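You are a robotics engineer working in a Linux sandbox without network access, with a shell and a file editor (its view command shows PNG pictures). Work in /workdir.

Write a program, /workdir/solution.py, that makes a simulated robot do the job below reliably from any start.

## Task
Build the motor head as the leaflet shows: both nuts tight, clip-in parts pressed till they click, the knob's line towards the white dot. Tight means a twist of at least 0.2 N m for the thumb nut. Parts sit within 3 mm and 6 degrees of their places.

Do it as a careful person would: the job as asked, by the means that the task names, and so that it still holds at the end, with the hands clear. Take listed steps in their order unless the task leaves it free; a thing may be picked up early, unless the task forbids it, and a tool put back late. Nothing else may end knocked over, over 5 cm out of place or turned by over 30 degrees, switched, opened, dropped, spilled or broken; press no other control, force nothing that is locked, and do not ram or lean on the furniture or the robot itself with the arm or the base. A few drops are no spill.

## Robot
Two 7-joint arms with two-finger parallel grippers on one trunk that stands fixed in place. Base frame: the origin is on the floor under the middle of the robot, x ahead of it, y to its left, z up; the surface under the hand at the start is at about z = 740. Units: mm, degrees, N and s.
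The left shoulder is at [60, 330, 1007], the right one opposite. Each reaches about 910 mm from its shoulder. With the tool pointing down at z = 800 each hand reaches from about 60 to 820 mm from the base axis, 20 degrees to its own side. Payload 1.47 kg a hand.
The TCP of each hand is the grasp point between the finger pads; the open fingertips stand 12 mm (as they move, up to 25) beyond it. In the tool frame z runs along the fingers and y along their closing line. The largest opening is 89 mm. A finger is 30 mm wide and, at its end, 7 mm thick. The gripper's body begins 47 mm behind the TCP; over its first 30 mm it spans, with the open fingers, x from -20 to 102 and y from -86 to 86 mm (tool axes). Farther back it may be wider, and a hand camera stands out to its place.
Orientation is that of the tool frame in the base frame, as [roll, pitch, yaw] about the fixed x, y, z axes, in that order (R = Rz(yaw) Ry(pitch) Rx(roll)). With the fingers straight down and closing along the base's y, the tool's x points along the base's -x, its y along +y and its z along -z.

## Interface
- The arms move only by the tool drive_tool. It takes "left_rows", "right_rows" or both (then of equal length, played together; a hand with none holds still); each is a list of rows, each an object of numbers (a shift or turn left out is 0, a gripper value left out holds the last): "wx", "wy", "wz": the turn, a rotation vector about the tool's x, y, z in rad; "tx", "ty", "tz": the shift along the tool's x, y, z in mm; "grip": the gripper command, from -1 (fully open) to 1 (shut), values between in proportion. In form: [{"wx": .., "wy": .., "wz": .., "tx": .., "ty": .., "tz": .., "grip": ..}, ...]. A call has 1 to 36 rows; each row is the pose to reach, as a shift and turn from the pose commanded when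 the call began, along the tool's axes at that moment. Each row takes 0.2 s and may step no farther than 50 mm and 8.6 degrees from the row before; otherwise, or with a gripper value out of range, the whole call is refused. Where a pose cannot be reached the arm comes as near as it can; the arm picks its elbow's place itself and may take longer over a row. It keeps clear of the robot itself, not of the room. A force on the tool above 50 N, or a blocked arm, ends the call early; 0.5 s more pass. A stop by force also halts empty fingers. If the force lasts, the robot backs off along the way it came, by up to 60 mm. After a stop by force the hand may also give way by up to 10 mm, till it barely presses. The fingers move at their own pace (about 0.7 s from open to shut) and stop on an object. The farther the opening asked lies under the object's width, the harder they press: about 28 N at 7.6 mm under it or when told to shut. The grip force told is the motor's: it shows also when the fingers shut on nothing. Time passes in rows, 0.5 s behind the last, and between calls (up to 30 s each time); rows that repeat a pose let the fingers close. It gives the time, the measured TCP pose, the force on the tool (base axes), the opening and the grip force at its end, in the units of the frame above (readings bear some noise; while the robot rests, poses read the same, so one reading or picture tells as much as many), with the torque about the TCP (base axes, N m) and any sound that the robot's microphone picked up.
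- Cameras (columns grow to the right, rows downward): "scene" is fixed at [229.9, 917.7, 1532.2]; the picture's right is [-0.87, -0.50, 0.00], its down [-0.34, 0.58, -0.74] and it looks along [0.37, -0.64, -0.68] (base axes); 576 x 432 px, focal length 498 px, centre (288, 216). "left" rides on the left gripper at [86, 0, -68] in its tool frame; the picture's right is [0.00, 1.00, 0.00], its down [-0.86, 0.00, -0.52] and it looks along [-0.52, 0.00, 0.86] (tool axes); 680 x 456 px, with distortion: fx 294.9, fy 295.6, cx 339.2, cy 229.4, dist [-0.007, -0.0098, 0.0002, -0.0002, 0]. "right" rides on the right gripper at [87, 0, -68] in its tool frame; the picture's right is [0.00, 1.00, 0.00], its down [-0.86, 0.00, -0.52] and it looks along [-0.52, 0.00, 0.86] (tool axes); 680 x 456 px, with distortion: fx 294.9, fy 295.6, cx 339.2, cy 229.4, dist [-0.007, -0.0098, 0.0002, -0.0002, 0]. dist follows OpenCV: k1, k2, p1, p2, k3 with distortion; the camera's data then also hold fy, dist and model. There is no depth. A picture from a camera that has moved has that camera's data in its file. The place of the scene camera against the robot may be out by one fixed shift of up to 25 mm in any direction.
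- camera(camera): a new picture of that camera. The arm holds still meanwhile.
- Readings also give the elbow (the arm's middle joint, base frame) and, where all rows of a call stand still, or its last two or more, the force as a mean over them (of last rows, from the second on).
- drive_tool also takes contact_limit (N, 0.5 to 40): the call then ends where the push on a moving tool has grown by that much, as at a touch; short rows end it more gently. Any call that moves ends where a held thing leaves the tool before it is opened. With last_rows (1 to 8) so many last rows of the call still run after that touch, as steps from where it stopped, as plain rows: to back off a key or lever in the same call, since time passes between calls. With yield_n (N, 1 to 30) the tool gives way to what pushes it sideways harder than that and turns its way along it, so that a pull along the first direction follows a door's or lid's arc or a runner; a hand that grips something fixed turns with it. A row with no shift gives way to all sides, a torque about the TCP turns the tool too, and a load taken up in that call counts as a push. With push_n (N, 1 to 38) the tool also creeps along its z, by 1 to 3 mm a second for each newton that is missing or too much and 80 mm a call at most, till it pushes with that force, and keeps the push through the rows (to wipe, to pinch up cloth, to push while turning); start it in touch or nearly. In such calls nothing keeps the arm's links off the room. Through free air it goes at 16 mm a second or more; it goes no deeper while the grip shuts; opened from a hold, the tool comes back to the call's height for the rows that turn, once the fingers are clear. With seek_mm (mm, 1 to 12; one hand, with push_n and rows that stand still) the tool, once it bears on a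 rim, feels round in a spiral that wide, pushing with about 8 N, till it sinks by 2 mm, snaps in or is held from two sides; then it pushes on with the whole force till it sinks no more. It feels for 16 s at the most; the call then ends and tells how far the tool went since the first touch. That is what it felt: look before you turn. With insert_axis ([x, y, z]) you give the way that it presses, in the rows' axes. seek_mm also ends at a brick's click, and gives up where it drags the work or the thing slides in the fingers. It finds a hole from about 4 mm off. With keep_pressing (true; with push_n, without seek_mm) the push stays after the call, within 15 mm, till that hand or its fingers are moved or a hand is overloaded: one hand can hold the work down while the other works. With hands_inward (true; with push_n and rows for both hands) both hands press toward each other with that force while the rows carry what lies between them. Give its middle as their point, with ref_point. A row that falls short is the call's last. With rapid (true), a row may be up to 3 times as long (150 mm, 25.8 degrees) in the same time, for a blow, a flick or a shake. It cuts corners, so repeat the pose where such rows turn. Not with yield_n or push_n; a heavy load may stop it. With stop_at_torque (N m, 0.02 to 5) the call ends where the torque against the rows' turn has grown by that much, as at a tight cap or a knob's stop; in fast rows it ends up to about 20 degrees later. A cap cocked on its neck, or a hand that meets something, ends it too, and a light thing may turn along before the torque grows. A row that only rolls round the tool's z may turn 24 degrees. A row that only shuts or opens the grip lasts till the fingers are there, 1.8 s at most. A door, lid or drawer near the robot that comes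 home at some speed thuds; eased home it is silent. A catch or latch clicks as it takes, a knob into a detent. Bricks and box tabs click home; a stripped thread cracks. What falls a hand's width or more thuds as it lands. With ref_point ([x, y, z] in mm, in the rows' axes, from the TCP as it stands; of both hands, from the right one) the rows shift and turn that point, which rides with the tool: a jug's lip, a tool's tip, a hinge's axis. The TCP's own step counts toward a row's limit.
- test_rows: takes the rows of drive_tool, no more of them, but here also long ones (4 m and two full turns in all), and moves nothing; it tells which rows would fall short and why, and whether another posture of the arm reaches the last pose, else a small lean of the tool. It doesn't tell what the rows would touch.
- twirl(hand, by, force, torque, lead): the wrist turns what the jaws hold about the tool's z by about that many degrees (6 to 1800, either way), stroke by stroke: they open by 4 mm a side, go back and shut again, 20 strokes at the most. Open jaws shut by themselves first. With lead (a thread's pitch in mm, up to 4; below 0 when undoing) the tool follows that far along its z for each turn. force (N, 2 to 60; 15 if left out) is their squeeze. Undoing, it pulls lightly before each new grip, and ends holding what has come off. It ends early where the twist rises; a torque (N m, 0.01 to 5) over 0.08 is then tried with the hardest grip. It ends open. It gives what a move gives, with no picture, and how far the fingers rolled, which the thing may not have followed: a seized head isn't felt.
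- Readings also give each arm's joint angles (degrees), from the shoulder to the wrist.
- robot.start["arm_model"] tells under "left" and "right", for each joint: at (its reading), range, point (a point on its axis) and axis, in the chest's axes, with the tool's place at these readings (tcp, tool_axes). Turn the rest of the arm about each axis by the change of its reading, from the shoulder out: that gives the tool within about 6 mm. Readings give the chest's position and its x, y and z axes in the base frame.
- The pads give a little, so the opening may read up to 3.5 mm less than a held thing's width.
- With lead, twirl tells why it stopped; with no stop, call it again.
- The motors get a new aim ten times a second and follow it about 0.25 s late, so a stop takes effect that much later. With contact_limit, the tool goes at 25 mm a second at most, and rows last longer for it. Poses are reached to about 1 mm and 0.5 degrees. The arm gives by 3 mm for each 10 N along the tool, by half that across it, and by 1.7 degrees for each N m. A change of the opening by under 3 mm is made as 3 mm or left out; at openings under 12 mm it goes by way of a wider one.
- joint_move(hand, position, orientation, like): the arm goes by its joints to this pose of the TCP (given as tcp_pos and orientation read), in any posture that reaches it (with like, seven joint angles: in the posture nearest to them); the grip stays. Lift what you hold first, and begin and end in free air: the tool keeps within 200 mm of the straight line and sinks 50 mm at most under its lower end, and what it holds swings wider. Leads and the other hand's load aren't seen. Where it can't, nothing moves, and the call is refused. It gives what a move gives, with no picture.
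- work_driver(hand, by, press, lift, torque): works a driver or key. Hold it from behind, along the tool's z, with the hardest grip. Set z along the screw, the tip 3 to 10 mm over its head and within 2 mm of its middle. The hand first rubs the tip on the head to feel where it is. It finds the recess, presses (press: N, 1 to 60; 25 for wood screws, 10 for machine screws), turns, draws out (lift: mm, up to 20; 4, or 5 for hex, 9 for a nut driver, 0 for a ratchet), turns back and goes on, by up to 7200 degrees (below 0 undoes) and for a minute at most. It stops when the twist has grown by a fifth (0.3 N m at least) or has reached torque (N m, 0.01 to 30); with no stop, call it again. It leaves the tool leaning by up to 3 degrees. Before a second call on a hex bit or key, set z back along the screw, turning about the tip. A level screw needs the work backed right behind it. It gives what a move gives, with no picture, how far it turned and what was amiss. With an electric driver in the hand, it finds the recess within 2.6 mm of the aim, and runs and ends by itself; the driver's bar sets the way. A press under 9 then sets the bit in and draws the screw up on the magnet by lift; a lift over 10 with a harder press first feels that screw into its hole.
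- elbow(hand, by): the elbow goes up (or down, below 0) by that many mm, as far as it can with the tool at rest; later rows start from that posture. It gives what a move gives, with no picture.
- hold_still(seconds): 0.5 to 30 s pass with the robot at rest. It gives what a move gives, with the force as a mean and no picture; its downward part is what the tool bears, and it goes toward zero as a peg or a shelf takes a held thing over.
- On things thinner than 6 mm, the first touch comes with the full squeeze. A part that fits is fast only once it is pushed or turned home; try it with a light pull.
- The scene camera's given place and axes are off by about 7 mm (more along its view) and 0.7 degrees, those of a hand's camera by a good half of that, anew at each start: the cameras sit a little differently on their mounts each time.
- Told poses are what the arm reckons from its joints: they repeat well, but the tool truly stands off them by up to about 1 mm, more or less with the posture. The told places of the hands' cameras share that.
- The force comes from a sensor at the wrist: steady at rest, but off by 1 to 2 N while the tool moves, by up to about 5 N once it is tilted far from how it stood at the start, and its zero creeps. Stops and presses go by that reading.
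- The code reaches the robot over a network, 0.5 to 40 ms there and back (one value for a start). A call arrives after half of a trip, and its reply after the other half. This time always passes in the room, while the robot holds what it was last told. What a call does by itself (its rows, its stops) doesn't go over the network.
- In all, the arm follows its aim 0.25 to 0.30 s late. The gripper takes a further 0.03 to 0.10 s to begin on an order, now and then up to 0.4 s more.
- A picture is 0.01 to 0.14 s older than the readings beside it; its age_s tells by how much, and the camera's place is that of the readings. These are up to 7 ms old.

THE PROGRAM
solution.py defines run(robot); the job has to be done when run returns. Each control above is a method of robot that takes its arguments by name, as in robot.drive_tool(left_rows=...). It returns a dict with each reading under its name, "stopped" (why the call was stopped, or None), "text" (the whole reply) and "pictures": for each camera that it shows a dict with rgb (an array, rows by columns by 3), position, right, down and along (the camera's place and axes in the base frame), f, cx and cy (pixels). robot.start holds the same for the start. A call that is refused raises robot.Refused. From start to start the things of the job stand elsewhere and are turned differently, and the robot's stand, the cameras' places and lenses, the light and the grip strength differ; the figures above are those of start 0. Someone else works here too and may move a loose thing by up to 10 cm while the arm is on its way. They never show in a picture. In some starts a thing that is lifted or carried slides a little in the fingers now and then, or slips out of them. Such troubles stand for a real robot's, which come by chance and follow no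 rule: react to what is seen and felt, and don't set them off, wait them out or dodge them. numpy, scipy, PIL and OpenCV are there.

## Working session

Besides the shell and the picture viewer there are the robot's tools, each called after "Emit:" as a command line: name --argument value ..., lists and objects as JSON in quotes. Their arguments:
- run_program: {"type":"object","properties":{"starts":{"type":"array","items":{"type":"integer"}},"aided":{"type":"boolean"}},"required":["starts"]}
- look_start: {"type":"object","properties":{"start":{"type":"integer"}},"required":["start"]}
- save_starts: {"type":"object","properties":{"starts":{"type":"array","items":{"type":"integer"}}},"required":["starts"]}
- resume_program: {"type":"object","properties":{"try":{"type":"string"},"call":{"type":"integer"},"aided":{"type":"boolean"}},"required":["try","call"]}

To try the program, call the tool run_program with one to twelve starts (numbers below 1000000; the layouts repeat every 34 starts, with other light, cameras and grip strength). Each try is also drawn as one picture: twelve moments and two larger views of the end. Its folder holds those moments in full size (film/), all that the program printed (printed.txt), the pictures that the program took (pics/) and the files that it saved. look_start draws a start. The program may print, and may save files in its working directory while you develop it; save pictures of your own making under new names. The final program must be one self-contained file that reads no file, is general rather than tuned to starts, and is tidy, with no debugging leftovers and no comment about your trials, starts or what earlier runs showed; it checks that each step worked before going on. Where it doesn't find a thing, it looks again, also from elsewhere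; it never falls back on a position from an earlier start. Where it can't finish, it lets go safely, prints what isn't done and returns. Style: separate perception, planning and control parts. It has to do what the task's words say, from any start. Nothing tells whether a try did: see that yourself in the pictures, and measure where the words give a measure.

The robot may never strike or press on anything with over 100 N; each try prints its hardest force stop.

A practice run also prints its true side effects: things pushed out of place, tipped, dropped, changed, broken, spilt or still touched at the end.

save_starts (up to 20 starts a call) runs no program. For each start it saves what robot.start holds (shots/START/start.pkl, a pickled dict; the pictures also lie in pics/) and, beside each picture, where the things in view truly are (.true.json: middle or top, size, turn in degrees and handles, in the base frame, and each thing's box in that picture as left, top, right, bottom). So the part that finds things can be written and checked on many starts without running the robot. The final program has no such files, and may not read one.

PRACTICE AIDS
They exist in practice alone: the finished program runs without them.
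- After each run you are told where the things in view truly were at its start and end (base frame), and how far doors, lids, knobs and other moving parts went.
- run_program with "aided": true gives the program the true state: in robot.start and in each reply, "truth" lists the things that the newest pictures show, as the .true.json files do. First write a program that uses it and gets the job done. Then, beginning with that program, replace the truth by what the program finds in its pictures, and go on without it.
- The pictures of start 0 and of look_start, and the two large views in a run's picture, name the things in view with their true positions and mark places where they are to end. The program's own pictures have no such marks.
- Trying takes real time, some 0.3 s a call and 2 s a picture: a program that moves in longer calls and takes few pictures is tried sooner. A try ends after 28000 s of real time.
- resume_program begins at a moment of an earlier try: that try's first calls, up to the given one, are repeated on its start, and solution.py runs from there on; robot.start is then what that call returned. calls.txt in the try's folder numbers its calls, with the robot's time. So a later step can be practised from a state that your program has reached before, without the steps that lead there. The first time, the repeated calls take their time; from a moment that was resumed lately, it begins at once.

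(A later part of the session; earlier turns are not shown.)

```bash
cd /workdir && sed -n 400,700p src/40_plan*
```

```text
        for angle in np.arange(0, span, 30):
            place = shift(*spot[:2]) @ turn(Z, angle) @ kind.resting(rest)
            yield Site(kind, place, relief, penalty=0 if standing else 2)


def plan_transfer(world, part, base, seat, left_out=()):
    """The first move of the cheapest chain of moves that brings a part to its seat; None if there is none."""
    kind, relief = part.kind, relief_without(world, part, *left_out)
    start, goal = Site(kind, part.pose, relief), Site(kind, base.pose @ seat, relief, base)
    if not (np.isfinite(start.costs).any() and np.isfinite(goal.costs).any()):
        return None
    total, best = link_costs(start, goal).min(), goal
    if total < 2.2 * STOP_COST:
        return link(part, start, goal)
    sites = [Site(kind, rack.pose @ nest, relief, rack, STOP_COST) for rack, nest in world.berths(kind, NESTS)
             if lodged(world, kind, rack.pose @ nest) is None]
    for spot in free_spots(kind, relief, world.table, part.centre, 6):
        sites += stops(kind, spot, relief)
        onward = [link_costs(site, goal).min() for site in sites]
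        hopeful = [(sites[k], onward[k]) for k in np.argsort(onward)[:8]]
        for site, direct in zip(sites, onward):
            first = link_costs(start, site).min() + STOP_COST
            if first < total:
                rest = min([direct] + [link_costs(site, other).min() + STOP_COST + last for other, last in hopeful])
                if first + rest < total:
                    best, total = site, first + rest
        if total < 4 * STOP_COST:
            break
    trace("plan", kind.name, total)
    return link(part, start, best) if np.isfinite(total) else None


def plan_set_down(world, transfer, grasp, keep_off=()):
    """A roomy place off the deck for a part in a grasp: in a usual way if that can be, else as it was taken; or None."""
    part, kind, relief = transfer.part, transfer.part.kind, relief_without(world, transfer.part)
    spots = free_spots(kind, relief, world.table, part.centre, 6, [*keep_off, *((d.centre, 190) for d in world.of(DECK))])
    usual = [kind.resting(rest) @ symmetry for rest in kind.rests for symmetry in kind.symmetries(24)]
    as_taken = [kind.resting(pose((transfer.take @ inverse(grasp))[:3, :3]))]
    for ways, spot in itertools.product((usual, as_taken), spots):
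        tools = [shift(*spot[:2]) @ turn(Z, angle) @ way @ grasp
                 for way in ways if handy(way @ grasp) for angle in range(0, 360, 30)]
        tool = easiest(transfer.hand, tools, transfer.grip.openings, relief) if tools else None
        if tool is not None:
            return tool @ inverse(grasp)
    return None


def plan_aside(world, part, keep_off=()):
    """A move that puts a part down at a roomy place; None if there is none."""
    transfer = plan_grasp(world, part)
    place = transfer and plan_set_down(world, transfer, inverse(part.pose) @ transfer.take, keep_off)
    return None if place is None else replace(transfer, place=place, base=None)


def blockers(world, part, base, seat):
    """Loose things without which a part could be brought to its seat."""
    ends = np.array([part.centre, (base.pose @ seat)[:3, 3]])
    others = [thing for thing in world.loose() if thing is not part]
    near = sorted(others, key=lambda thing: clearance(ends, [thing], 300).min() - thing.centre[2])[:6]
    for count in range(1, len(near) + 1):
        needed = near[:count]
        if plan_transfer(world, part, base, seat, needed):
            for thing in near[:count - 1]:
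                fewer = [other for other in needed if other is not thing]
                needed = fewer if plan_transfer(world, part, base, seat, fewer) else needed
            return needed
    return []


def next_move(world, parts, base, seat):
    """The next move towards having one of some parts in a seat: of that part, or of what is in its way."""
    parts = sorted(parts, key=lambda part: distance(part.pose, base.pose @ seat))
    direct = (plan_transfer(world, part, base, seat) for part in parts)
    clearing = (plan_aside(world, blocker, [(part.centre, 150)])
                for part in parts for blocker in blockers(world, part, base, seat))
    freeing = (plan_aside(world, part, [(part.centre, 40)]) for part in parts)
    return next(filter(None, itertools.chain(direct, clearing, freeing)), None)


# ---- Making ready ----

VERTICAL_REACH = 690.0  # from the shoulder, with the tool straight down over the cover
LONGEST_DRAG = 42.0     # of the deck, in all
WELL_RADIUS, HOOK_GAP = 66.5, 8.0


@dataclass(eq=False)
class Drag:
    """A pull at the wall of the deck's well with the shut fingertips."""
    deck: Thing
    hand: str
    hook: np.ndarray  # the tool's pose in the well, a gap short of the wall
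    way: np.ndarray


def finished_build(deck):
    """All parts as they will sit on a deck, in the order of the steps."""
    frames, parts = {DECK: deck.pose}, []
    for kind, base_kind, seat in STEPS:
        frames[kind] = frames[base_kind] @ seat
        parts.append(Thing(kind, frames[kind]))
    return parts


def boxed_in(world, deck):
    """The loose parts that couldn't be taken any more when their turn has come."""
    loose, build = world.loose(), finished_build(deck)
    for part in loose:
        if np.linalg.norm(part.centre - deck.centre) < 290 and part.kind.shape.radius < 100:
            earlier = itertools.takewhile(lambda thing: thing.kind is not part.kind, build)
            if not np.isfinite(Site(part.kind, part.pose, Relief([*world.others(*loose), *earlier], world.table)).costs).any():
                yield part


def hooking_pose(hand, deck, way, relief):
    """The pose in which the shut fingers stand in the deck's well, near its wall on one side; None if there is none."""
    frame, tools = shift(*moved(deck.pose, (0, 0, WELL_FLOOR + 9))) @ turn(Z, heading(way)), []
    for tilt, angle in itertools.product((0, -12, -24), range(0, 360, 15)):
        attitude = turn(Y, tilt) @ turn(Z, angle) @ turn(X, 180)
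        tips = moved(attitude, hand_points(0)[0])
        sunk = tips[tips[:, 2] < tips[:, 2].min() + 9]
        at_wall = (np.sqrt(WELL_RADIUS ** 2 - sunk[:, 1] ** 2) - sunk[:, 0]).min()
        start, near = (frame @ shift(at_wall - gap, 0, -tips[:, 2].min()) @ attitude for gap in (HOOK_GAP, 4))
        if hand_lift(relief, near[:3, :3], near[:3, 3], (0,), 0) < 0:
            tools.append(start)
    return easiest(hand, tools, (0,), relief) if tools else None


def plan_drag(world, deck, wanted, dragged):
    """The next move towards shifting the deck about some way: the drag, or a move of what is in its way; or None."""
    hand, relief, options = nearest_hand(deck.centre), relief_without(world), []
    for angle in (0, 15, -15, 30, -30, 45, -45):
        length = min(np.linalg.norm(wanted) / np.cos(np.radians(angle)), LONGEST_DRAG)
        way = turn(Z, angle)[:3, :3] @ unit(wanted) * length
        swept = moved(deck.pose, DECK.shape.points[::3]) + np.linspace(0.2, 1.1, 5)[:, None, None] * way
        hit = [thing for thing in world.others(*world.built()) if clearance(swept, [thing], 5).min() < 3]
        if all(thing in world.loose() for thing in hit) and np.linalg.norm(dragged + way) < LONGEST_DRAG + 1:
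            hook = hooking_pose(hand, deck, way, relief)
            options += [(len(hit) + abs(angle) / 25, Drag(deck, hand, hook, way), hit)] if hook is not None else []
    if not options:
        return None
    _, drag, hit = min(options, key=lambda option: option[0])
    return plan_aside(world, hit[0]) if hit else drag


def next_chore(world, deck, dragged):
    """The next move towards having no part boxed in and all seats within reach; None if there is none to be made."""
    for part in boxed_in(world, deck):
        move = plan_aside(world, part) or plan_drag(world, deck, 18 * unit((deck.centre - part.centre) * (1, 1, 0)), dragged)
        if move:
            return move
    seats = np.array([part.pose[:3, 3] for part in finished_build(deck) if part.kind is not POST])
    farthest = max((SHOULDER[nearest_hand(deck.centre)] - seats) * (1, 1, 0), key=np.linalg.norm)
    excess = np.linalg.norm(farthest) - VERTICAL_REACH
    return plan_drag(world, deck, excess * unit(farthest), dragged) if excess > 5 else None


# ---- Pressing, looking and getting there ----

def easiest(hand, tools, openings, relief, like=None):
    """Of some poses of the tool the most upright one with room around it and little strain; None if none will do."""
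    joints, strains = best_postures(hand, np.array(tools), relief, like=like)
    costs = strains + [(180 - lean(tool)) / 2 for tool in tools] + (0 if like is None else np.abs(joints - like).sum(1) / 60)
    best, least = None, np.inf
    for k in np.argsort(costs):
        if costs[k] >= least:
            break
        tight, roomy = (hand_lift(relief, tools[k][:3, :3], tools[k][:3, 3], openings, m) for m in (TIGHT, ROOMY))
        if tight < 0.5 and costs[k] + 3 * (roomy > 0) < least:
            best, least = tools[k], costs[k] + 3 * (roomy > 0)
    return best


def pressing_pose(hand, point, opening, relief, like):
    """The pose in which the fingertips bear on a point from above; None if there is none."""
    tools = []
    for tilt, angle in itertools.product((0, 15, -15, 30), range(0, 360, 15)):
        edge = shift(15.5 * np.sign(tilt), 0, -fingertip(opening))
        tools.append(shift(*point) @ turn(Z, angle) @ turn(X, 180) @ turn(Y, tilt) @ edge)
    return easiest(hand, tools, (opening,), relief, like)


def next_offset(misses):
    """Where to feel next for a part's place: near where it was seen, off earlier misses, and towards the deeper ones."""
    spots = ground_grid((-5, -5), (5, 5), 0.25, 0).reshape(-1, 3)
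    merit = -dot(spots, spots) / (2 * 1.6 ** 2)
    for offset, height in misses:
        square = dot(spots - offset, spots - offset)
        depth = np.clip(np.median([h for _, h in misses]) - height, -1, 2)
        merit += np.log(1 - 0.97 * np.exp(-square / (2 * 0.75 ** 2))) + 0.7 * depth * np.exp(-square / (2 * 1.5 ** 2))
    return spots[merit.argmax()]


def promising(kind, height, misses):
    """Whether a part that has stopped at a height is likely to have found the mouth of its place."""
    heights = [h for _, h in misses]
    return height < kind.entry - 1.2 or len(heights) > 1 and height < min(min(heights) + 0.3, max(heights) - 0.8)


CAMERA_IN_TOOL = pose(Rotation.from_matrix([[0, -0.857, -0.516], [1, 0, 0], [0, -0.516, 0.857]]).as_matrix(), (86.5, 0, -68))


def looking_pose(eye, target, bearing):
    """The tool's pose in which its camera looks at a target, with the picture's top towards a bearing."""
    along, top = unit(np.subtract(target, eye, dtype=float)), turn(Z, bearing)[:3, 0]
    down = unit(dot(top, along) * along - top)
    return pose(np.stack([np.cross(down, along), down, along], 1), eye) @ inverse(CAMERA_IN_TOOL)


def viewpoint(hand, point, side, relief, like):
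    """A pose at the height of travel whose camera sees a place from about one side; None if there is none."""
    inward, height = unit((SHOULDER[hand] - point) * (1, 1, 0)), relief.level + 125 - point[2]
    pulls, bearings = np.array(list(itertools.product((0, 60, 130, 220, -80), range(0, 360, 30)))).T
    tools = np.array([looking_pose(point + 110 * turn(Z, side)[:3, 0] + pull * inward + height * Z, point, bearing)
                      for pull, bearing in zip(pulls, bearings)])
    joints, strains = best_postures(hand, tools, relief, like=like)
    costs = strains + np.abs(joints - like).sum(1) / 60 + np.abs(pulls) / 12
    for k in np.argsort(costs)[:np.isfinite(costs).sum()]:
        if hand_lift(relief, tools[k][:3, :3], tools[k][:3, 3], (OPEN,), 12) < -10:
            return tools[k]
    return None


def parking_pose(hand):
    return shift(270, -620 * SIDE[hand], 1080) @ turn(Z, -55 * SIDE[hand]) @ turn(X, 180)


def ladder(hand, tool, opening, load, relief, like=None):
    """Poses from a tool's pose up to the height of travel, as straight up as the arm can go, and the top's posture."""
    rise = max(relief.level - lowest_point(tool, opening, load), 0)
    inward, rungs = unit((SHOULDER[hand] - tool[:3, 3]) * (1, 1, 0)), []
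    for height in np.linspace(0, rise, 2 + int(rise / 45)):
        for pull in (0, 8, 16, 30, 50, 80, -20, -50) if height else (0,):
            rung = shift(*(height * Z + pull * inward)) @ tool
            joints = posture_for(hand, rung, relief, like)
            if joints is not None:
                rungs.append(rung)
                like = joints
                break
        else:
            rungs.append(shift(z=height) @ tool)
    return rungs, like


def route(hand, start, goal, opening, load, relief, splits=3):
    """Postures that lead to a goal posture such that the moves by the joints between them stay high and straight."""
    shares = np.linspace(0, 1, 21)[:, None]
    tools, elbows, wrists = forward(hand, start + shares * (goal - start))
    points = np.vstack([hand_points(opening)[0][::8], hand_points(opening)[1][::4], load])
    swept, places = points @ tools[:, :3, :3].transpose(0, 2, 1) + tools[:, None, :3, 3], tools[:, :3, 3]
    chord = places[0] + shares * (places[-1] - places[0])
    lifts = np.maximum(relief.lift(swept, 20) + 12, forearm_lift(relief, elbows, wrists) + 10)
    lifts = np.maximum(lifts, relief.level - 15 - swept[..., 2].min(1))
    tilts = np.array([180 - lean(tool) for tool in tools])
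    good = (lifts.max() <= max(lifts[0], lifts[-1], 0) + 2 and np.linalg.norm(places - chord, axis=1).max() < 130
            and places[:, 2].min() > places[[0, -1], 2].min() - 30 and tilts.max() < tilts[[0, -1]].max() + 12)
    if good or not splits:
        return [goal]
    middle = tools[10].copy()
    if tilts[10] > tilts[[0, -1]].max():
        middle = turn(unit(np.cross(middle[:3, 2], -Z)), tilts[10] - tilts[[0, -1]].mean()) @ middle
    for outward, extra in itertools.product((0.5, 1, 0, -0.5), (8, 40, 80)):
        middle[:3, 3] = chord[10] + outward * (places[10] - chord[10]) * (1, 1, 0)
        middle[2, 3] += extra + max(relief.level - lowest_point(middle, opening, load), 0)
        via = posture_for(hand, middle, relief, (start + goal) / 2) if relief.lift(moved(middle, points), 20) < -20 else None
        if via is not None and np.abs(via - (start + goal) / 2).max() < 60:
            return [*route(hand, start, via, opening, load, relief, splits - 1),
                    *route(hand, via, goal, opening, load, relief, splits - 1)]
    return [goal]
```

```bash
cd /workdir && sed -n 300,700p src/30_perc*
```

```text
def colour_gain(kind, poses, views, count=160):
    """For each pose of a kind, how much better than the backdrop it explains the pictures, and how many pixels."""
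    points, normals, colours, areas = colour_samples(kind, count)
    gains, covered = np.zeros(len(poses)), np.zeros(len(poses))
    for view in views:
        local = (inverse(view.pose) @ poses).astype(np.float32)
        centres = local[:, :3, :3] @ kind.shape.centre + local[:, :3, 3]
        rows = (np.abs(centres[:, :2]) < centres[:, 2:] * view.size / 2 / view.focal + 1.5 * kind.shape.radius).all(1)
        if not rows.any():
            continue
        axes = local[rows, :3, :3].transpose(0, 2, 1)
        spots = points @ axes + local[rows, None, :3, 3]
        pixels, seen = view.pixels_of(spots)
        seen &= ~view.hidden(pixels, np.sqrt(dot(spots, spots)))
        facing = np.maximum(-dot(normals @ axes, spots), 0) / np.maximum(spots[..., 2], 15) ** 3
        weights = seen * areas * facing * view.focal.prod()
        gains[rows] += dot(weights, view.gain(colours, pixels))
        covered[rows] += weights.sum(1)
    return gains, covered


def colour_votes(kind, views, points):
    """How well the pictures agree that a kind's colour, yet unexplained, is at some points."""
    votes, weights = np.zeros(points.shape[:-1]), np.full(points.shape[:-1], 0.5)
    for view in views:
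        pixels, seen = view.project(points)
        seen &= ~view.hidden(pixels, np.linalg.norm(points - view.eye, axis=-1))
        votes += seen * np.maximum(view.gain(kind.colour, pixels), -1.5)
        weights += seen
    return np.maximum(votes / weights, 0) ** 2


def likely_spots(kind, views, low, high, count):
    """The places on the table where a kind may well lie."""
    hull = moved(kind.resting(kind.rests[0]), kind.shape.hull)
    size = np.sort(np.ptp(hull, axis=0)[:2]) @ (0.75, 0.25)
    spacing = max(size / 8, 3)
    grid = ground_grid(low, high, spacing, hull[:, 2].mean())
    mass = colour_votes(kind, views, grid)
    score, spots, reach = ndimage.gaussian_filter(mass, 0.3 * size / spacing), [], kind.shape.radius + 4
    least = max(0.03, 0.04 * score.max())
    while len(spots) < count and score.max() > least:
        peak = spot = grid[np.unravel_index(score.argmax(), score.shape)]
        for _ in range(3):
            near = np.linalg.norm(grid - spot, axis=2) < reach
            spot = np.average(grid[near], 0, mass[near] + 1e-9)
        score *= np.interp(np.linalg.norm(grid - peak, axis=2) / reach, (0.6, 0.7, 1.5, 2), (0, 0.3, 0.6, 1))
        if all(np.linalg.norm(spot - other) > 0.4 * reach for other in spots):
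            spots.append(spot)
    return spots


def sliding(stride):
    """The moves of a thing that lies on the table."""
    return np.diag([stride, stride, 0, 0, 0, 0.2])[[0, 1, 5]]


def tumbling(stride):
    """The moves of a thing that may lie anyhow."""
    return np.diag([stride] * 3 + [0.25] * 3)


def climb(kind, views, starts, moves):
    """The pose that best explains the colours, found from some poses on by ever smaller shifts and turns."""
    def nudged(poses, amounts):
        return twisted(poses, amounts @ moves, poses[..., :3, :3] @ kind.shape.centre + poses[..., :3, 3])
    poses, steps = np.array(starts), np.ones((len(starts), len(moves)))
    signs = np.vstack([np.zeros(len(moves)), np.eye(len(moves)), -np.eye(len(moves))])
    for kept, samples in [(len(poses), 120)] * 4 + [(10, 250)] * 3 + [(4, 600)] * 4 + [(1, 1500)] * 4:
        poses, steps = poses[:kept], steps[:kept]
        trials = nudged(poses[:, None], signs * steps[:, None]).reshape(-1, 4, 4)
        gains = colour_gain(kind, trials, views, samples)[0].reshape(-1, len(signs))
        rise = np.maximum(gains[:, 1:] - gains[:, :1], 0)
        move = (rise > 0.3 * rise.max(1, keepdims=True)) @ signs[1:]
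        order = np.argsort(-gains.max(1))
        poses, steps = nudged(poses, move * steps)[order], (steps * np.where(move != 0, 0.9, 0.65))[order]
    return poses[0]


def face_pointer(thing, views):
    """Turns an upright thing about its axis till its y axis lies under the bright line on its top."""
    angles = np.arange(0, 360, 2.0)
    spokes = np.stack([-np.sin(np.radians(angles)), np.cos(np.radians(angles)), 0 * angles], 1)
    points = moved(thing.pose, np.arange(4, 12.1, 2)[:, None, None] * spokes + thing.kind.shape.high[2] * Z)
    profile = np.zeros(len(angles))
    for view in views:
        pixels, seen = view.project(points)
        ranges = np.linalg.norm(points - view.eye, axis=2)
        if (seen & ~view.hidden(pixels, ranges, thing)).all():
            brightness = view.sample(pixels).mean((0, 2))
            profile += (brightness / np.median(brightness) - 1) * (200 / ranges.mean()) ** 2
    if profile.max() > 0:
        bright = np.maximum(profile - 0.5 * profile.max(), 0) * (spokes @ spokes[profile.argmax()] > 0.85)
        thing.pose = thing.pose @ turn(Z, heading(bright @ spokes) - 90)


@dataclass(eq=False)
class Finding:
    """A thing as the pictures suggest it, with the gain over the backdrop and the share of its edges seen."""
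    thing: Thing
    gain: float
    pixels: float
    support: float
    edges: float

    @property
    def quality(self):
        unseen = self.thing.kind.shape.radius ** 2
        return (self.gain + 3 * self.support * self.pixels) / (self.pixels + 0.5 * unseen)

    @property
    def weight(self):
        return self.gain * (1 + self.support)

    @property
    def credible(self):
        return self.quality > 2.5 and self.support > 0.45 or self.quality > 1.8 and self.support > 0.62

    @property
    def sure(self):
        return self.quality > 4 and self.support > 0.65


def judge(thing, views, rare=False, freedom=PLANAR, reaches=(4, 3, 2, 1.5, 1)):
    """Fits a supposed thing to the pictures' edges and tells how well it explains them."""
    borne_out, edges = fit_edges([thing], views, freedom, reaches)[0]
    if thing.kind is KNOB and lean(thing.pose) < 30:
        face_pointer(thing, views)
    gain, pixels = (value[0] for value in colour_gain(thing.kind, thing.pose[None], views, 1500))
    return Finding(thing, gain - (0.15 * abs(gain) if rare else 0), pixels, borne_out / (edges + 6), edges)


def best_turned(thing, views):
    """The thing turned where it is to the other heading that best explains the colours."""
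    angles = np.arange(4, 357, 2) if lean(thing.pose) < 45 and thing.kind.shape.radius > 120 else [180]
    poses = np.array([twisted(thing.pose, np.r_[np.zeros(5), np.radians(a)], thing.centre) for a in angles])
    return Thing(thing.kind, poses[colour_gain(thing.kind, poses, views, 1500)[0].argmax()])


def loosened(finding, views):
    """The finding, or a tilted one if that fits better: a part may lean on another, or over the table's edge."""
    kind, start = finding.thing.kind, finding.thing.pose
    if finding.support > 0.72 or kind.shape.radius > 100 or len(views) < 2:
        return finding
    leaning = twisted(start, np.vstack([np.zeros(6), tumbling(0)[3:], -tumbling(0)[3:]]), finding.thing.centre)
    tilted = judge(Thing(kind, climb(kind, views, leaning, tumbling(3))), views, freedom=FREE)
    on_top = moved(tilted.thing.pose, kind.shape.hull)[:, 2].min() < TABLE_TOP + 4
    return tilted if on_top and tilted.support > finding.support + 0.12 and tilted.gain > finding.gain else finding


def overlap(thing, others):
    """The share of a thing's surface that lies inside other things."""
    points = moved(thing.pose, colour_samples(thing.kind)[0])
    return float(np.mean(clearance(points, others) < -2))


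def examine(kind, views, spot, rare):
    """The likeliest of the usual or the rare ways in which a kind may lie near a spot."""
    poses = []
    for rest in kind.rare_rests if rare else kind.rests:
        span = 360 if abs(rest[2, 2]) < 0.99 else 360 / (kind.order or 360)
        headings = np.arange(0, span, 15 if kind.shape.radius > 100 else 30)
        starts = [shift(*spot[:2]) @ turn(Z, angle) @ kind.resting(rest) for angle in headings]
        poses.append(climb(kind, views, starts, sliding(0.22 * kind.shape.radius)))
    gains, findings = colour_gain(kind, np.array(poses).reshape(-1, 4, 4), views, 600)[0], []
    for way in np.flatnonzero(gains >= 0.6 * gains.max(initial=1)):
        findings.append(judge(Thing(kind, poses[way]), views, rare))
        if kind.order == 1 or lean(poses[way]) > 45 and not kind.reversible:
            findings.append(judge(best_turned(findings[-1].thing, views), views, rare))
    return findings


def search(kind, views, others, low, high, places=(), count=5):
    """Looks for a kind within a rectangle of the table and at given places; gives the best finding, if any."""
    findings = [judge(Thing(kind, place), views, freedom=0.01 * PLANAR, reaches=(1.5, 1)) for place in places
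                if all(distance(other.pose, place) > 25 for other in others if other.kind is kind)]
    for rare, spot in itertools.product((False, True), likely_spots(kind, views, low, high, count)):
        if not any(f.sure and (rare or f.support > 0.8) for f in findings):
            findings += [f for f in examine(kind, views, spot, rare) if overlap(f.thing, others) < 0.2]
    if not findings:
        return None
    best = max(findings, key=lambda f: f.quality)
    rivals = [f for f in findings if np.linalg.norm(f.thing.centre - best.thing.centre) < kind.shape.radius]
    return loosened(max(rivals, key=lambda f: f.weight), views)


def search_aloft(kind, views, others, low, high):
    """Looks for a kind that may lie anyhow on top of other things, within a rectangle; gives the best finding."""
    spacing = max(kind.shape.radius / 5, 4)
    grid = np.stack([ground_grid(low, high, spacing, z) for z in np.arange(TABLE_TOP, TABLE_TOP + 190, spacing)])
    score = ndimage.gaussian_filter(colour_votes(kind, views, grid) * (clearance(grid, others, 1) > 0), 1.2)
    turns, findings = [pose(r) @ shift(*-kind.shape.centre) for r in Rotation.create_group("I").as_matrix()], []
    for _ in range(3):
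        spot = grid[np.unravel_index(score.argmax(), score.shape)]
        score *= np.linalg.norm(grid - spot, axis=-1) > kind.shape.radius
        rough = climb(kind, views, shift(*spot) @ np.array(turns), tumbling(0.25 * kind.shape.radius))
        middle = moved(rough, kind.shape.centre)
        for starts in ([rough], shift(*middle) @ np.array(turns)):
            thing = Thing(kind, climb(kind, views, starts, tumbling(0.08 * kind.shape.radius)))
            findings.append(judge(thing, views, freedom=FREE))
    return max((f for f in findings if overlap(f.thing, others) < 0.25), key=lambda f: f.weight, default=None)


def apparent_area(thing, view):
    """About how many cells of a picture's backdrop a thing would fill if nothing hid it."""
    shape = thing.kind.shape
    area = np.prod(np.sort(shape.high - shape.low)[:2])
    return area * (view.focal[0] / COARSE / np.linalg.norm(thing.centre - view.eye)) ** 2


def outline_change(view, before, after):
    """How far the outline of a thing lies, on average, from that of another in a picture (mm)."""
    masks = []
    for thing in (before, after):
        view.stage([thing], None)
        masks.append(view.owner == id(thing))
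    rim = masks[0] & ~ndimage.binary_erosion(masks[0])
    cell = COARSE * np.linalg.norm(before.centre - view.eye) / view.focal[0]
    return cell * (masks[0] ^ masks[1]).sum() / max(rim.sum(), 10)


class World:
    """What is known of the table and the things on it."""

    def __init__(self):
        self.cameras = {"left": Camera(), "right": Camera()}
        self.table, self.things, self.seats, self.lost = None, [], {}, []

    def of(self, kind):
        return [thing for thing in self.things if thing.kind is kind]

    def others(self, *left_out):
        return [thing for thing in self.things if thing not in left_out]

    def stage(self, views, *left_out):
        for view in views:
            view.stage(self.others(*left_out), self.table)

    def berths(self, kind, places):
        """Those of some places that take a kind: the thing that each belongs to, and the place in its frame."""
        return [(base, place) for taken, base_kind, place in places if taken is kind for base in self.of(base_kind)]

    def missing(self):
        wanted = LANDMARKS + SMALL_PARTS
        return [kind for k, kind in enumerate(wanted) if wanted[:k + 1].count(kind) > len(self.of(kind))]

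    def add(self, thing, views):
        if thing.kind.reversible and lean(thing.pose) > 120:
            thing.pose = thing.pose @ thing.kind.reversal()
        found = [thing] + ([Thing(LEAFLET_FOOT, thing.pose @ FOOT_UNDER_LEAFLET)] if thing.kind is LEAFLET else [])
        self.things += found
        self.lost = self.lost if thing.kind in self.missing() else [t for t in self.lost if t.kind is not thing.kind]
        for view, new in itertools.product(views, found):
            view.paint(new)

    def lose(self, thing):
        self.things.remove(thing)
        self.lost.append(thing)

    def find(self, kinds, views, strict=True):
        """Looks for kinds all over the table and adds those that it finds."""
        self.stage(views)
        low, high = self.table.low, np.minimum(self.table.high, (FARTHEST, np.inf))
        for kind in kinds:
            nests = [rack.pose @ place for rack, place in self.berths(kind, NESTS)]
            finding = search(kind, views, self.things, low, high, nests, 2 if kind.shape.radius > 100 else 5)
            trace("find", kind.name, finding)
            if finding and (finding.credible or not strict):
                self.add(finding.thing, views)

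    def calibrate(self, views, reaches):
        self.stage(views)
        sharp = [thing for thing in self.things if thing.kind not in (LEAFLET, LEAFLET_FOOT, MOTOR)]
        fit_edges(sharp, views, PLANAR, reaches, np.diag([0.15, 0.15, 0.15, 0.008, 0.008, 0.008]))

    def survey(self, views):
        """Finds the table and all things, and how the cameras sit, from pictures of the whole table."""
        for camera in self.cameras.values():
            calibrate_by_fingers([view for view in views if view.camera is camera])
        self.things = []
        self.stage(views)
        self.table = find_table(views)
        self.find(LANDMARKS, views, strict=False)
        self.calibrate(views, (4, 3, 2, 1.5, 1))
        leaflets, self.things = self.of(LEAFLET), []
        self.stage(views)
        for leaflet in leaflets:
            starts = [shift(x, y) @ leaflet.pose for x, y in itertools.product((-12, 12), (-24, 0, 24))]
            fits = [judge(Thing(LEAFLET, start), views, reaches=WIDE) for start in starts]
            self.add(max(fits, key=lambda f: f.support).thing, views)
        self.find(self.missing(), views)
        self.calibrate(views, (1.5, 1))
        self.review(views)

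    def loose(self):
        """The parts that are yet to be fitted."""
        return [thing for thing in self.things if thing.kind.grips and thing not in self.seats]

    def built(self):
        """The deck and what has been fitted to it."""
        return [*self.of(DECK), *self.seats]

    def base(self):
        """The thing by which the whole of what has been built is followed, as a list of one or none."""
        return [thing for thing in self.built() if thing.kind in (DECK, COVER)][-1:]

    def place(self, thing, new_pose):
        """Notes a thing's pose. The deck, and the cover on it, take along all that has been built."""
        change = new_pose @ inverse(thing.pose)
        for other in self.built() if thing in self.built() and thing.kind in (DECK, COVER) else [thing]:
            other.pose = change @ other.pose

    def track(self, thing, views):
        """Fits a thing to fresh pictures near its known place; False if they show that it isn't there."""
        self.stage(views, thing)
        kind = thing.kind
        usual = np.diag([3, 3, 0, 0, 0, 2 / kind.shape.radius if thing in self.loose() else 0.002])
        best = judge(Thing(kind, thing.pose), views, freedom=usual, reaches=(5, 3, 2, 1.5, 1, 1))
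        if best.edges < 20:
            return True
        if best.support < 0.7:
            starts = thing.pose, climb(kind, views, [thing.pose], sliding(5))
            other = max((judge(Thing(kind, start), views, reaches=WIDE) for start in starts), key=lambda f: f.support)
            best = other if other.support > best.support + 0.08 else best
        trace("track", thing, best, views)
        if best.support + 0.05 * np.clip(best.quality, 0, 4) < 0.62:
            return False
        self.place(thing, best.thing.pose)
        return True

    def gone(self, view):
        """The things in whose places a picture shows the bare table."""
        self.stage([view])
        gone = []
        for thing in self.base() + self.loose():
            core = ndimage.binary_erosion((view.owner == id(thing)) & (view.shown < TABLE), iterations=2)
            trace("gone", thing, core.sum(), view.bare[core].sum())
            if view.bare[core].sum() > max(0.35 * core.sum(), 0.08 * apparent_area(thing, view), 8):
                gone.append(thing)
        return gone

    def showing(self, thing, views):
        """The pictures that should show a good part of a thing."""
        self.stage(views, *(self.seats if thing.kind is DECK else ()))
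        return [view for view in views if (view.owner == id(thing)).sum() > 0.25 * apparent_area(thing, view)]

    def review(self, views):
        """Checks all things against fresh pictures, and looks in them for those that have gone."""
        for base in self.base():
            seen, known = self.showing(base, views), base.pose
            if len(seen) > 1 and not self.track(base, seen):
                self.stage(seen, *self.built())
                starts = [shift(x, y) @ known for x, y in itertools.product(range(-80, 81, 40), repeat=2)]
                self.place(base, climb(base.kind, seen, starts, sliding(15)))
                if not self.track(base, seen):
                    self.place(base, known)
        for thing in self.loose():
            seen = self.showing(thing, views)
            if len(seen) > 1 and not self.track(thing, seen):
                self.lose(thing)
        self.find(self.missing(), views)

    def refind(self, kind, views, spot):
        """Looks for a missing kind about a spot: on the table, in or over its seats, and on top of other things."""
        self.stage(views)
        low, high = spot[:2] - 170, spot[:2] + 170
        places = [base.pose @ shift(z=height) @ place for base, place in self.berths(kind, NESTS + STEPS)
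                  for height in np.arange(0, kind.entry, 2)]
        best = search(kind, views, self.things, low, high, places)
        if best is None or not best.sure:
            aloft = search_aloft(kind, views, self.things, low, high)
            best = aloft if best is None or aloft and aloft.weight > 1.1 * best.weight else best
        trace("refind", kind.name, best, views)
        if best and best.credible:
            self.add(best.thing, views)

    def seen_in_hand(self, part, view):
        """The part as a picture shows it between the fingers, where it can only slide and turn in the pads' plane."""
        self.stage([view], part)
        kind, closing = part.kind, view.hand.pose[:3, 1]
        across = unit(np.cross(closing, part.centre - view.eye))
        axes = np.kron(np.eye(2), np.stack([across, closing, np.cross(across, closing)], 1))
        freedom = axes @ np.diag([2, 0.4, 2 * (kind.shape.radius > 60), 0.004, 0.05, 0.004])
        if kind.order == 1 and kind.grips[0].headings > 1:
            freedom[3:, 5] = 0.05 * part.pose[:3, 2]
        moves = (axes * (2, 0, 0, 0, 0.2, 0)).T[[0, 4]]
        slid = climb(kind, [view], twisted(part.pose, np.array([(0, 0), (0, 1), (0, -1)]) @ moves, part.centre), moves)
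        kept = judge(Thing(kind, part.pose), [view], freedom=freedom)
        other = max((judge(Thing(kind, start), [view], freedom=1.5 * freedom, reaches=WIDE)
                     for start in (part.pose, slid)), key=lambda f: f.support)
        trace("hand", part, kept, other, view)
        return other if other.support > kept.support + 0.15 and other.gain > kept.gain else kept
```

```bash
cd /workdir && cat devtail.py dev.py build.py ed.py lg.sh sm.py
```

```text
# ---------------- dev tail ----------------
import pickle, time, os, traceback
cv2.setNumThreads(1)
np.set_printoptions(precision=2, suppress=True, linewidth=200)
_log = open('log.txt', 'a'); _n = {'calls': 0, 'img': 0, 't': 0}
KINDS = {k.name: k for k in list(globals().values()) if isinstance(k, Kind)}
def _w(*a): print(*a, file=_log, flush=True)
def _delta(a, b, frame=np.eye(4)):
    R = frame[:3, :3].T
    return 'd%s r%s' % (R @ (b.centre - a.centre), np.degrees(R @ rotation_vector(b.pose @ inverse(a.pose))))
def _img(v, things, tag):
    _n['img'] += 1; s = 1.5
    im = cv2.resize(v.image.astype(np.uint8)[..., ::-1], None, fx=s, fy=s, interpolation=cv2.INTER_CUBIC)
    for t in things:
        f = find_edges(v, t, 1)
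        if f is not None:
            for p in (v.project(f[0])[0] + .5) * s - .5: cv2.circle(im, (int(p[0] * 8), int(p[1] * 8)), 5, (255, 255, 0), -1, cv2.LINE_AA, 3)
    name = 'i%03d_%s' % (_n['img'], tag.replace(' ', '_').replace("'", ''))
    cv2.imwrite(name + '.jpg', im, [1, 88]); return name
def _state(W):
    return dict(cams={h: (c.offset, c.pivot, c.table_tone) for h, c in W.cameras.items()}, table=W.table and (W.table.low, W.table.high),
                things=[(t.kind.name, t.pose, W.seats.get(t)) for t in W.things])
def _restore(W, d):
    for h, c in d['cams'].items(): W.cameras[h].offset, W.cameras[h].pivot, W.cameras[h].table_tone = c
    W.table = Table(*d['table']); W.things = []
    for n, p, s in d['things']:
        W.things.append(Thing(KINDS[n], p))
        if s is not None: W.seats[W.things[-1]] = s
    order = [k for k, _, _ in STEPS]; W.seats = dict(sorted(W.seats.items(), key=lambda kv: order.index(kv[0].kind)))
NAMES = {'head deck': DECK, 'motor gasket': GASKET, 'built motor': MOTOR, 'motor mount': MOUNT, 'exhaust filter': FILTER, 'head cover': COVER, 'air filter pad': PAD, 'silencer block': SILENCER, 'cord post': POST, 'speed board': BOARD, 'round capacitor': CAPACITOR, 'square relay': RELAY, 'thumb nut': NUT, 'red rocker': ROCKER, 'pilot lens': LAMP, 'speed knob': KNOB, 'air grille': CAP, 'clip-in handle': HANDLE}
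def _truth(job, part, held=False):
    """logs (aided runs only) where the part and anything that differs from the model truly is"""
    if 'truth' not in job.arm.robot.start: return
    r = job.arm.robot.camera(camera='scene'); _n['calls'] += 1; W = job.world
    tr = r['truth']; tr = tr['things'] if isinstance(tr, dict) else tr
    deck = [x for x in tr if x['name'] == 'head deck']
    for x in tr:
        k = NAMES.get(x['name']); c = np.array(x.get('centre') or x.get('top'), float); ts = W.of(k) if k else []
        if not k: continue
        t = min(ts, key=lambda t: np.linalg.norm(t.centre - c), default=None)
        if held:
            if t is part: _w(' HELD', k.name, 'true-model in tool', (job.arm.tool[:3, :3].T @ (c - t.centre)).round(1), 'tilt %.0f/%.0f yaw %.1f/%.1f' % (x['tilt'], lean(t.pose), x['yaw'], heading(t.pose[:3, 0])))
        elif t is None or t is part or np.linalg.norm(t.centre - c) > 5:
            rel = turn(Z, -deck[0]['yaw'])[:3, :3] @ (c - deck[0]['centre']) + (0, 0, 78 - k.shape.centre[2]) if deck else c
            _w(' TRUE' if t is part else ' DIFF', k.name, c, 'in deck', rel.round(1), 'yaw %.1f tilt %.1f' % ((x['yaw'] - (deck[0]['yaw'] if deck else 0) + 180) % 360 - 180, x['tilt']), 'model off', t and (t.centre - c).round(1))
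class Halt(Exception): pass
def trace(tag, *a):
    if tag == 'call':
        arm, control, args, r = a; _n['calls'] += 1; _n['t'] = r.get('time', _n['t'])
        if control == 'camera':
            p = dict(r['pictures'][arm.hand]); p['rgb'] = cv2.imencode('.png', p['rgb'])[1]
            pickle.dump(dict(pic=p, hand=arm.hand, tool=arm.tool, opening=arm.opening, world=_state(arm.world), held=arm.part and arm.world.things.index(arm.part)), open('c%04d.pkl' % _n['calls'], 'wb'))
            _w('  #%d camera' % _n['calls']); return
        rows = args.get(arm.hand + '_rows'); x = ''
        if rows: x = '%dr %s' % (len(rows), ' '.join('%s=%.2f' % kv for kv in rows[-1].items() if abs(kv[1]) > .004 or kv[0] == 'grip')) + ' ' + ' '.join('%s=%s' % kv for kv in args.items() if 'rows' not in kv[0])
        if control == 'joint_move': x = 'dq%.0f' % np.abs(arm.joints - args['like']).max()
        extra = [l for l in r['text'].split('\n') if not re.match(r'(left|right)[_ ]|time|chest|truth', l) and "as much as was asked" not in l and "stops so far" not in l and l.strip()]
        _w('  #%d %.0fs %s %s %s p%s F%s w%.1f %s %s' % (_n['calls'], _n['t'], arm.hand[0], control[:5], x, arm.tool[:3, 3], arm.reading('ft_force'), arm.reading('grip_width'), 'STOP' if r['stopped'] else '', ' | '.join(extra)[:300]))
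    elif tag == 'track':
        t, f, views = a; _w(' track', t.kind.name, 'q%.1f s%.2f' % (f.quality, f.support), _delta(t, f.thing), _img(views[-1], [f.thing], t.kind.name))
    elif tag == 'hand':
        t, k, o, v = a; _w(' hand', t.kind.name, *['q%.1f s%.2f %s;' % (f.quality, f.support, _delta(t, f.thing, v.hand.pose)) for f in (k, o)], _img(v, [k.thing], 'hand'))
    elif tag == 'after':
        t, job, seat = a; _truth(job, t)
    elif tag == 'SETBACK':
        _w('SETBACK', str(a[0])[:200], 'call', _n['calls']); _truth(a[1], None)
    elif tag == 'peck':
        n, aim, tool, off, gap = a; R = turn(Z, 90 - heading(tool[:3, 1]))[:3, :3]
        _w(' peck', n, 'aim', (R @ (aim - tool)[:3, 3])[:2], 'at', R @ off, 'gap %.1f' % gap)
    elif tag == 'find':
        f = a[1]
        if f is None or f.quality < 3.2 or f.support < .55: _w(' find', a[0], f and 'q%.1f s%.2f %s' % (f.quality, f.support, f.thing.centre))
    elif tag == 'transfer':
        tr = a[0]; t = tr.part; put = tr.place @ inverse(t.pose) @ tr.take
        _w('TRANSFER', t.kind.name, t.centre, 'lean %.0f %s tilt %.0f>%.0f w%.0f%s to %s' % (lean(t.pose), tr.hand, 180 - lean(tr.take), 180 - lean(put), tr.grip.width, ' PINCH' if tr.grip.patch is None else '', tr.base.kind.name if tr.base else 'table %s' % tr.place[:3, 3]))
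    elif tag == 'gone':
        if a[2] > .15 * a[1] + 3: _w(' gone?', a[0].kind.name, a[1], a[2])
    elif tag == 'refind':
        f = a[1]; _w(' refind', a[0], f and 'q%.1f s%.2f %s lean %.0f %s' % (f.quality, f.support, f.thing.centre, lean(f.thing.pose), _img(a[2][0], [f.thing], 'refind')))
    elif tag == 'hold':
        job, f, change = a; _w(' hold', f.thing.kind.name, 'change %.2f s%.2f q%.1f dw%.1f' % (change, f.support, f.quality, job.arm.width - job.arm.held_width)); _truth(job, job.arm.part, True)
    elif tag == 'step':
        if a[0] == STOP: _w('STEP', a[0], 'stop call', _n['calls']); _truth(a[1], None); raise Halt()
        _w('STEP', a[0], STEPS[a[0]][0].name, 'call', _n['calls'], 'sim %.0f cpu %.0f' % (_n['t'], time.process_time()))
        pickle.dump(dict(_state(a[1].world), calls=_n['calls']), open('step%02d.pkl' % a[0], 'wb'))
    else: _w(' ' + tag, *[round(float(x), 2) if isinstance(x, (float, np.floating)) else x for x in a])
RESUME = None
STOP = None
def run(robot):
    job = Job(robot)
    try:
        if RESUME:
            d = pickle.load(open('/workdir/%s/step%02d.pkl' % RESUME, 'rb')); _restore(job.world, d); _n['calls'] = d['calls']
            job.arms['left'].call('hold_still', seconds=0.5); job.stirred = RESUME[1] == 0
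        left = job.build(); print('left', len(left)); _w('LEFT', len(left)); _truth(job, None)
    except Halt: pass
    except Exception: _w(traceback.format_exc()); raise
    finally: _w('END sim %.0f cpu %.0f' % (_n['t'], time.process_time()))
"""dev: loads src modules + helpers"""
import os;os.environ['OMP_NUM_THREADS']='1';os.environ['OPENBLAS_NUM_THREADS']='1'
import glob,pickle,time,sys
LOG=[]
def trace(*a): LOG.append(a)
for _f in sorted(glob.glob('/workdir/src/*.py')): exec(compile(open(_f).read(),_f,'exec'))
from util import sheet
cv2.setNumThreads(1)
np.set_printoptions(precision=2,suppress=True,linewidth=170)
NAMES={'head deck':DECK,'motor gasket':GASKET,'built motor':MOTOR,'motor mount':MOUNT,'exhaust filter':FILTER,'head cover':COVER,'air filter pad':PAD,'silencer block':SILENCER,'cord post':POST,'speed board':BOARD,'round capacitor':CAPACITOR,'square relay':RELAY,'thumb nut':NUT,'red rocker':ROCKER,'pilot lens':LAMP,'speed knob':KNOB}
def survey(start,W=None):
    mounts=(W or World()).cameras;V=[]
    for f in sorted(glob.glob(f'/workdir/runs/01[234]_start{start}/s??.pkl')):
        p=pickle.load(open(f,'rb'));V.append(View(p,mounts[p['hand']],Thing(hand_kind(round(p['width'])),pose(p['tool'][1],p['tool'][0]))))
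    return V,mounts,p['truth']
def overlay(v,things,s=1.5,hand=False):
    im=cv2.resize(v.image.astype(np.uint8)[...,::-1],None,fx=s,fy=s,interpolation=cv2.INTER_CUBIC)
    for t in list(things)+([v.hand] if hand else []):
        f=find_edges(v,t,1)
        if f is None: continue
        for p in (v.project(f[0])[0]+.5)*s-.5: cv2.circle(im,(int(p[0]*8),int(p[1]*8)),5,(255,255,0),-1,cv2.LINE_AA,3)
    return im
def crop(v,t,size=300,things=None):
    uv=v.project(moved(t.pose,t.kind.shape.hull))[0];lo,hi=uv.min(0),uv.max(0);c=(lo+hi)/2;h=min((hi-lo).max()*.62+4,340)
    M=np.array([[2*h/size,0,c[0]-h],[0,2*h/size,c[1]-h]],'f');im=cv2.warpAffine(v.image.astype(np.uint8),M,(size,size),flags=cv2.INTER_CUBIC|cv2.WARP_INVERSE_MAP)[...,::-1].copy()
    for tt in things or [t]:
        f=find_edges(v,tt,1)
        if f is not None:
            for p in (v.project(f[0])[0]-c+h)*size/2/h: cv2.circle(im,(int(p[0]*8),int(p[1]*8)),6,(255,255,0),-1,cv2.LINE_AA,3)
    return im
KINDS={k.name:k for k in list(globals().values()) if isinstance(k,Kind)}
def load(st,views=True):
    W=World();c,t,th=pickle.load(open(f'/workdir/worlds/{st}.pkl','rb'))
    for h in c: W.cameras[h].offset,W.cameras[h].pivot=c[h]
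    W.table=Table(*t);W.things=[Thing(KINDS[n],p) for n,p in th]
    if not views: return W
    V,_,truth=survey(st,W);return W,V,truth
def best_views(V,p,n=3,thing=None):
    c=[v for v in V if v.project(np.array(p,float))[1] and v.owner[v.cell(v.project(np.array(p,float))[0])]!=id(v.hand)]
    return sorted(c,key=lambda v:np.linalg.norm(v.eye-p))[:n]
def restore(d):
    W=World()
    for h,c in d['cams'].items(): W.cameras[h].offset,W.cameras[h].pivot,W.cameras[h].table_tone=c
    if d['table']: W.table=Table(*d['table'])
    for n,p,s in d['things']:
        W.things.append(Thing(KINDS[n],p))
        if s is not None: W.seats[W.things[-1]]=s
    return W
def rundir(r): return sorted(glob.glob('/workdir/runs/'+r+'*'))[0]
def shot(r,n,W=None):
    d=pickle.load(open(rundir(r)+'/c%04d.pkl'%n,'rb'));W=W or restore(d['world']);p=dict(d['pic']);p['rgb']=cv2.imdecode(p['rgb'],1)
    return W,View(p,W.cameras[d['hand']],Thing(hand_kind(d['opening']),d['tool'])),d
def step(r,n): return restore(pickle.load(open(rundir(r)+'/step%02d.pkl'%n,'rb')))
def first_views(r,W):
    return [shot(r,int(f[-8:-4]),W)[1] for f in sorted(glob.glob(rundir(r)+'/c0*.pkl'))[:13]]
import glob,sys,re,ast
src=''.join(open(f).read() for f in sorted(glob.glob('/workdir/src/*.py')))
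if sys.argv[1:]==['final']:
    src=re.sub(r'(?m)^ *trace\(.*\)\n','',src);assert 'trace' not in src
else:
    src="import os;os.environ['OMP_NUM_THREADS']='1';os.environ['OPENBLAS_NUM_THREADS']='1'\n"+src+open('/workdir/devtail.py').read()
    if sys.argv[1:] and sys.argv[-1].startswith('stop'): src=src.replace('STOP = None','STOP = '+sys.argv.pop()[4:])
    if sys.argv[1:]:
        run=glob.glob('runs/'+sys.argv[1]+'*')[0];n=int(sys.argv[2]);src=src.replace('RESUME = None','RESUME = %r'%((run,n),))
        import pickle;print(run,'call',pickle.load(open(f'{run}/step{n:02d}.pkl','rb'))['calls'])
ast.parse(src);open('/workdir/solution.py','w').write(src)
def edit(p):
    import glob
    p=glob.glob('/workdir/src/%s*'%p)[0] if p[0].isdigit() else p
    def rep(a,b):
        s=open(p).read();assert s.count(a)==1,(a,s.count(a));open(p,'w').write(s.replace(a,b))
    def cut(a,b,new):
        s=open(p).read();assert s.count(a)==1,(a,s.count(a));i=s.index(a);j=s.index(b,i+1) if b else len(s);open(p,'w').write(s[:i]+new+s[j:])
    return rep,cut
#!/bin/bash
# lg.sh RUN STEP [grep-pattern]: the log of one step
f=$(ls -d /workdir/runs/$1*|head -1)/log.txt
awk -v s="$2" '/^STEP/{on=($2==s)} on' $f | grep -E "${3:-^ ?[A-Za-z]}" | cut -c1-${W:-170}
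"""sm.py RUN [steps]: one line per step"""
import sys,re,glob
for d in sorted(glob.glob('/workdir/runs/'+sys.argv[1]+'*')):
    print('==',d[-11:]);want=[int(a) for a in sys.argv[2:]]
    for blk in open(d+'/log.txt').read().split('STEP ')[1:]:
        L=blk.split('\n');n=int(L[0].split()[0])
        if want and n not in want: continue
        o=[]
        for l in L:
            f=lambda s:[float(x) for x in re.findall(r'-?\d+\.?\d*',s)]
            if l.startswith('TRANSFER'): o.append('T'+re.search(r'(left|right) tilt (\S+)',l)[1][0]+re.search(r'tilt (\S+)',l)[1]+('' if 'table' in l else '*'))
            elif l.startswith(' peck'): o.append('%.1f'%f(l.split(' at ')[1])[2])
            elif l.startswith(' shoved'): o.append('sh%.1f'%f(l)[-1])
            elif l.startswith(' lowered'): o.append('low%.1f'%f(l)[-1])
            elif l.startswith(' felt'): o.append('f%.1f'%f(l)[-1])
            elif l.startswith(' lies'): o.append('lies%.1f/%.1f'%tuple(f(l)[-2:]))
            elif l.startswith(' drag'): o.append('DRAG')
            elif l.startswith('SETBACK'): o.append('<'+' '.join(l.split()[2:-2][-6:])[:40]+'>')
            elif l.startswith(' TRUE'): o.append('TRUE'+re.sub(r'\s+',' ',l[l.index('in deck')+7:l.index('model')]))
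            elif l.startswith('Traceback'): o.append('CRASH')
            if 'heard' in l: o.append('('+re.search(r'heard: *([a-z ,]+)',l)[1].strip()+')')
        print(n,L[0].split(' call')[0].split()[-1],' '.join(o)[:420])
```

```bash
cd /workdir && for s in 34 35 57; do echo == $s; W=190 ./lg.sh 026_start$s 16 'camera|^ ?[A-Za-z]' | head -40; done; ls -d runs/02[3-6]*
```

```text
== 34
STEP 16 knob call 798 sim 1824 cpu 144
TRANSFER knob [438.84 361.7  748.9 ] lean 0 left tilt 0>0 w30 to cover
  #801 camera
 track knob q4.1 s0.70 d[-0.82  0.31  0.  ] r[ 0.   0.  -6.3] i151_knob
  #803 camera
 track knob q4.6 s0.71 d[0.87 0.65 0.  ] r[ 0.    0.   -4.79] i152_knob
TRANSFER knob [438.89 362.66 748.9 ] lean 0 left tilt 0>0 w30 to cover
  #806 camera
 track knob q3.8 s0.66 d[-0.51 -0.55  0.  ] r[0.   0.   2.88] i153_knob
  #808 camera
 track knob q4.5 s0.70 d[0.4  0.47 0.  ] r[ 0.    0.   -2.74] i154_knob
  #817 camera
 track cover q4.3 s0.89 d[0.59 0.07 0.  ] r[0.   0.   0.05] i155_cover
 hand knob q3.0 s0.67 d[-0.13  0.12 -0.12] r[-0.01  1.56 -4.33]; q3.5 s0.80 d[-0.17  0.12 -0.16] r[ 0.07  3.61 -7.43]; i156_hand
 hold knob change 0.12 s0.67 q3.0 dw0.0
  #820 camera
 track cover q4.3 s0.88 d[-0.02  0.11  0.  ] r[0.   0.   0.04] i157_cover
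 hand knob q2.8 s0.70 d[-0.17  0.28 -0.16] r[-0.03  2.2  -4.64]; q3.2 s0.82 d[-0.18  0.32 -0.17] r[ 0.19  4.09 -7.27]; i158_hand
 hold knob change 0.24 s0.70 q2.8 dw0.0
 peck knob aim [0. 0.] at [-0.04  0.24  9.9 ] gap 0.0
 peck knob aim [ 0.09 -1.27] at [-0.31 -0.66  3.5 ] gap 0.0
 lowered knob 1.5
 felt knob 2.08 False
 felt knob 0.88 True
  #844 camera
 track cover q4.2 s0.84 d[0.1  0.12 0.  ] r[0.   0.   0.03] i159_cover
 track knob q2.8 s0.61 d[-0.14  0.5   0.  ] r[0.   0.   0.98] i160_knob
 lies knob 0.48 0.96
== 35
== 57
STEP 16 knob call 899 sim 2031 cpu 177
TRANSFER knob [524.62 630.06 748.9 ] lean 0 left tilt 0>0 w30 to cover
  #902 camera
 track knob q4.4 s0.75 d[-0.39 -0.35  0.  ] r[0.  0.  0.7] i166_knob
  #904 camera
 track knob q4.8 s0.77 d[-0.23  0.3   0.  ] r[ 0.    0.   -0.08] i167_knob
  #913 camera
 track cover q4.1 s0.92 d[ 0.21 -0.16  0.  ] r[ 0.    0.   -0.03] i168_cover
 hand knob q1.2 s0.66 d[-0.27  0.25 -0.28] r[-0.    0.86  1.3 ]; q1.2 s0.66 d[-0.3   0.3  -0.31] r[-0.04  1.63  1.9 ]; i169_hand
 hold knob change 0.34 s0.66 q1.2 dw0.0
 HELD knob true-model in tool [-0.5 -0.2  0.1] tilt 0/0 yaw -92.0/-90.1
  #916 camera
 track cover q4.1 s0.91 d[-0.07  0.06  0.  ] r[ 0.    0.   -0.02] i170_cover
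 hand knob q1.2 s0.69 d[-0.29  0.05 -0.3 ] r[-0.01  0.8   1.28]; q1.1 s0.66 d[-0.32  0.05 -0.33] r[-0.06  1.25  1.86]; i171_hand
 hold knob change 0.33 s0.69 q1.2 dw0.0
 HELD knob true-model in tool [-0.3  0.  -0.9] tilt 0/0 yaw -92.0/-90.1
 peck knob aim [0. 0.] at [-0.54 -0.33  1.3 ] gap 0.0
 lowered knob 1.3
 felt knob 1.58 False
 felt knob 0.28 True
  #938 camera
 track cover q4.1 s0.93 d[ 0.24 -0.1   0.  ] r[ 0.    0.   -0.02] i172_cover
 track knob q2.0 s0.82 d[ 0.15 -0.21  0.  ] r[-0.    0.    1.29] i173_knob
 lies knob 0.15 1.31
 TRUE knob [586. 273. 889.] in deck [ 44.  -57.  140.1] yaw -2.0 tilt 0.0 model off [ 0.2 -0.5  0.1]
runs/023_start36
runs/023_start38
runs/023_start39
runs/023_start42
runs/023_start45
runs/023_start50
runs/024_start39
runs/025_start39
runs/026_start34
runs/026_start35
runs/026_start42
runs/026_start51
runs/026_start54
runs/026_start57
```

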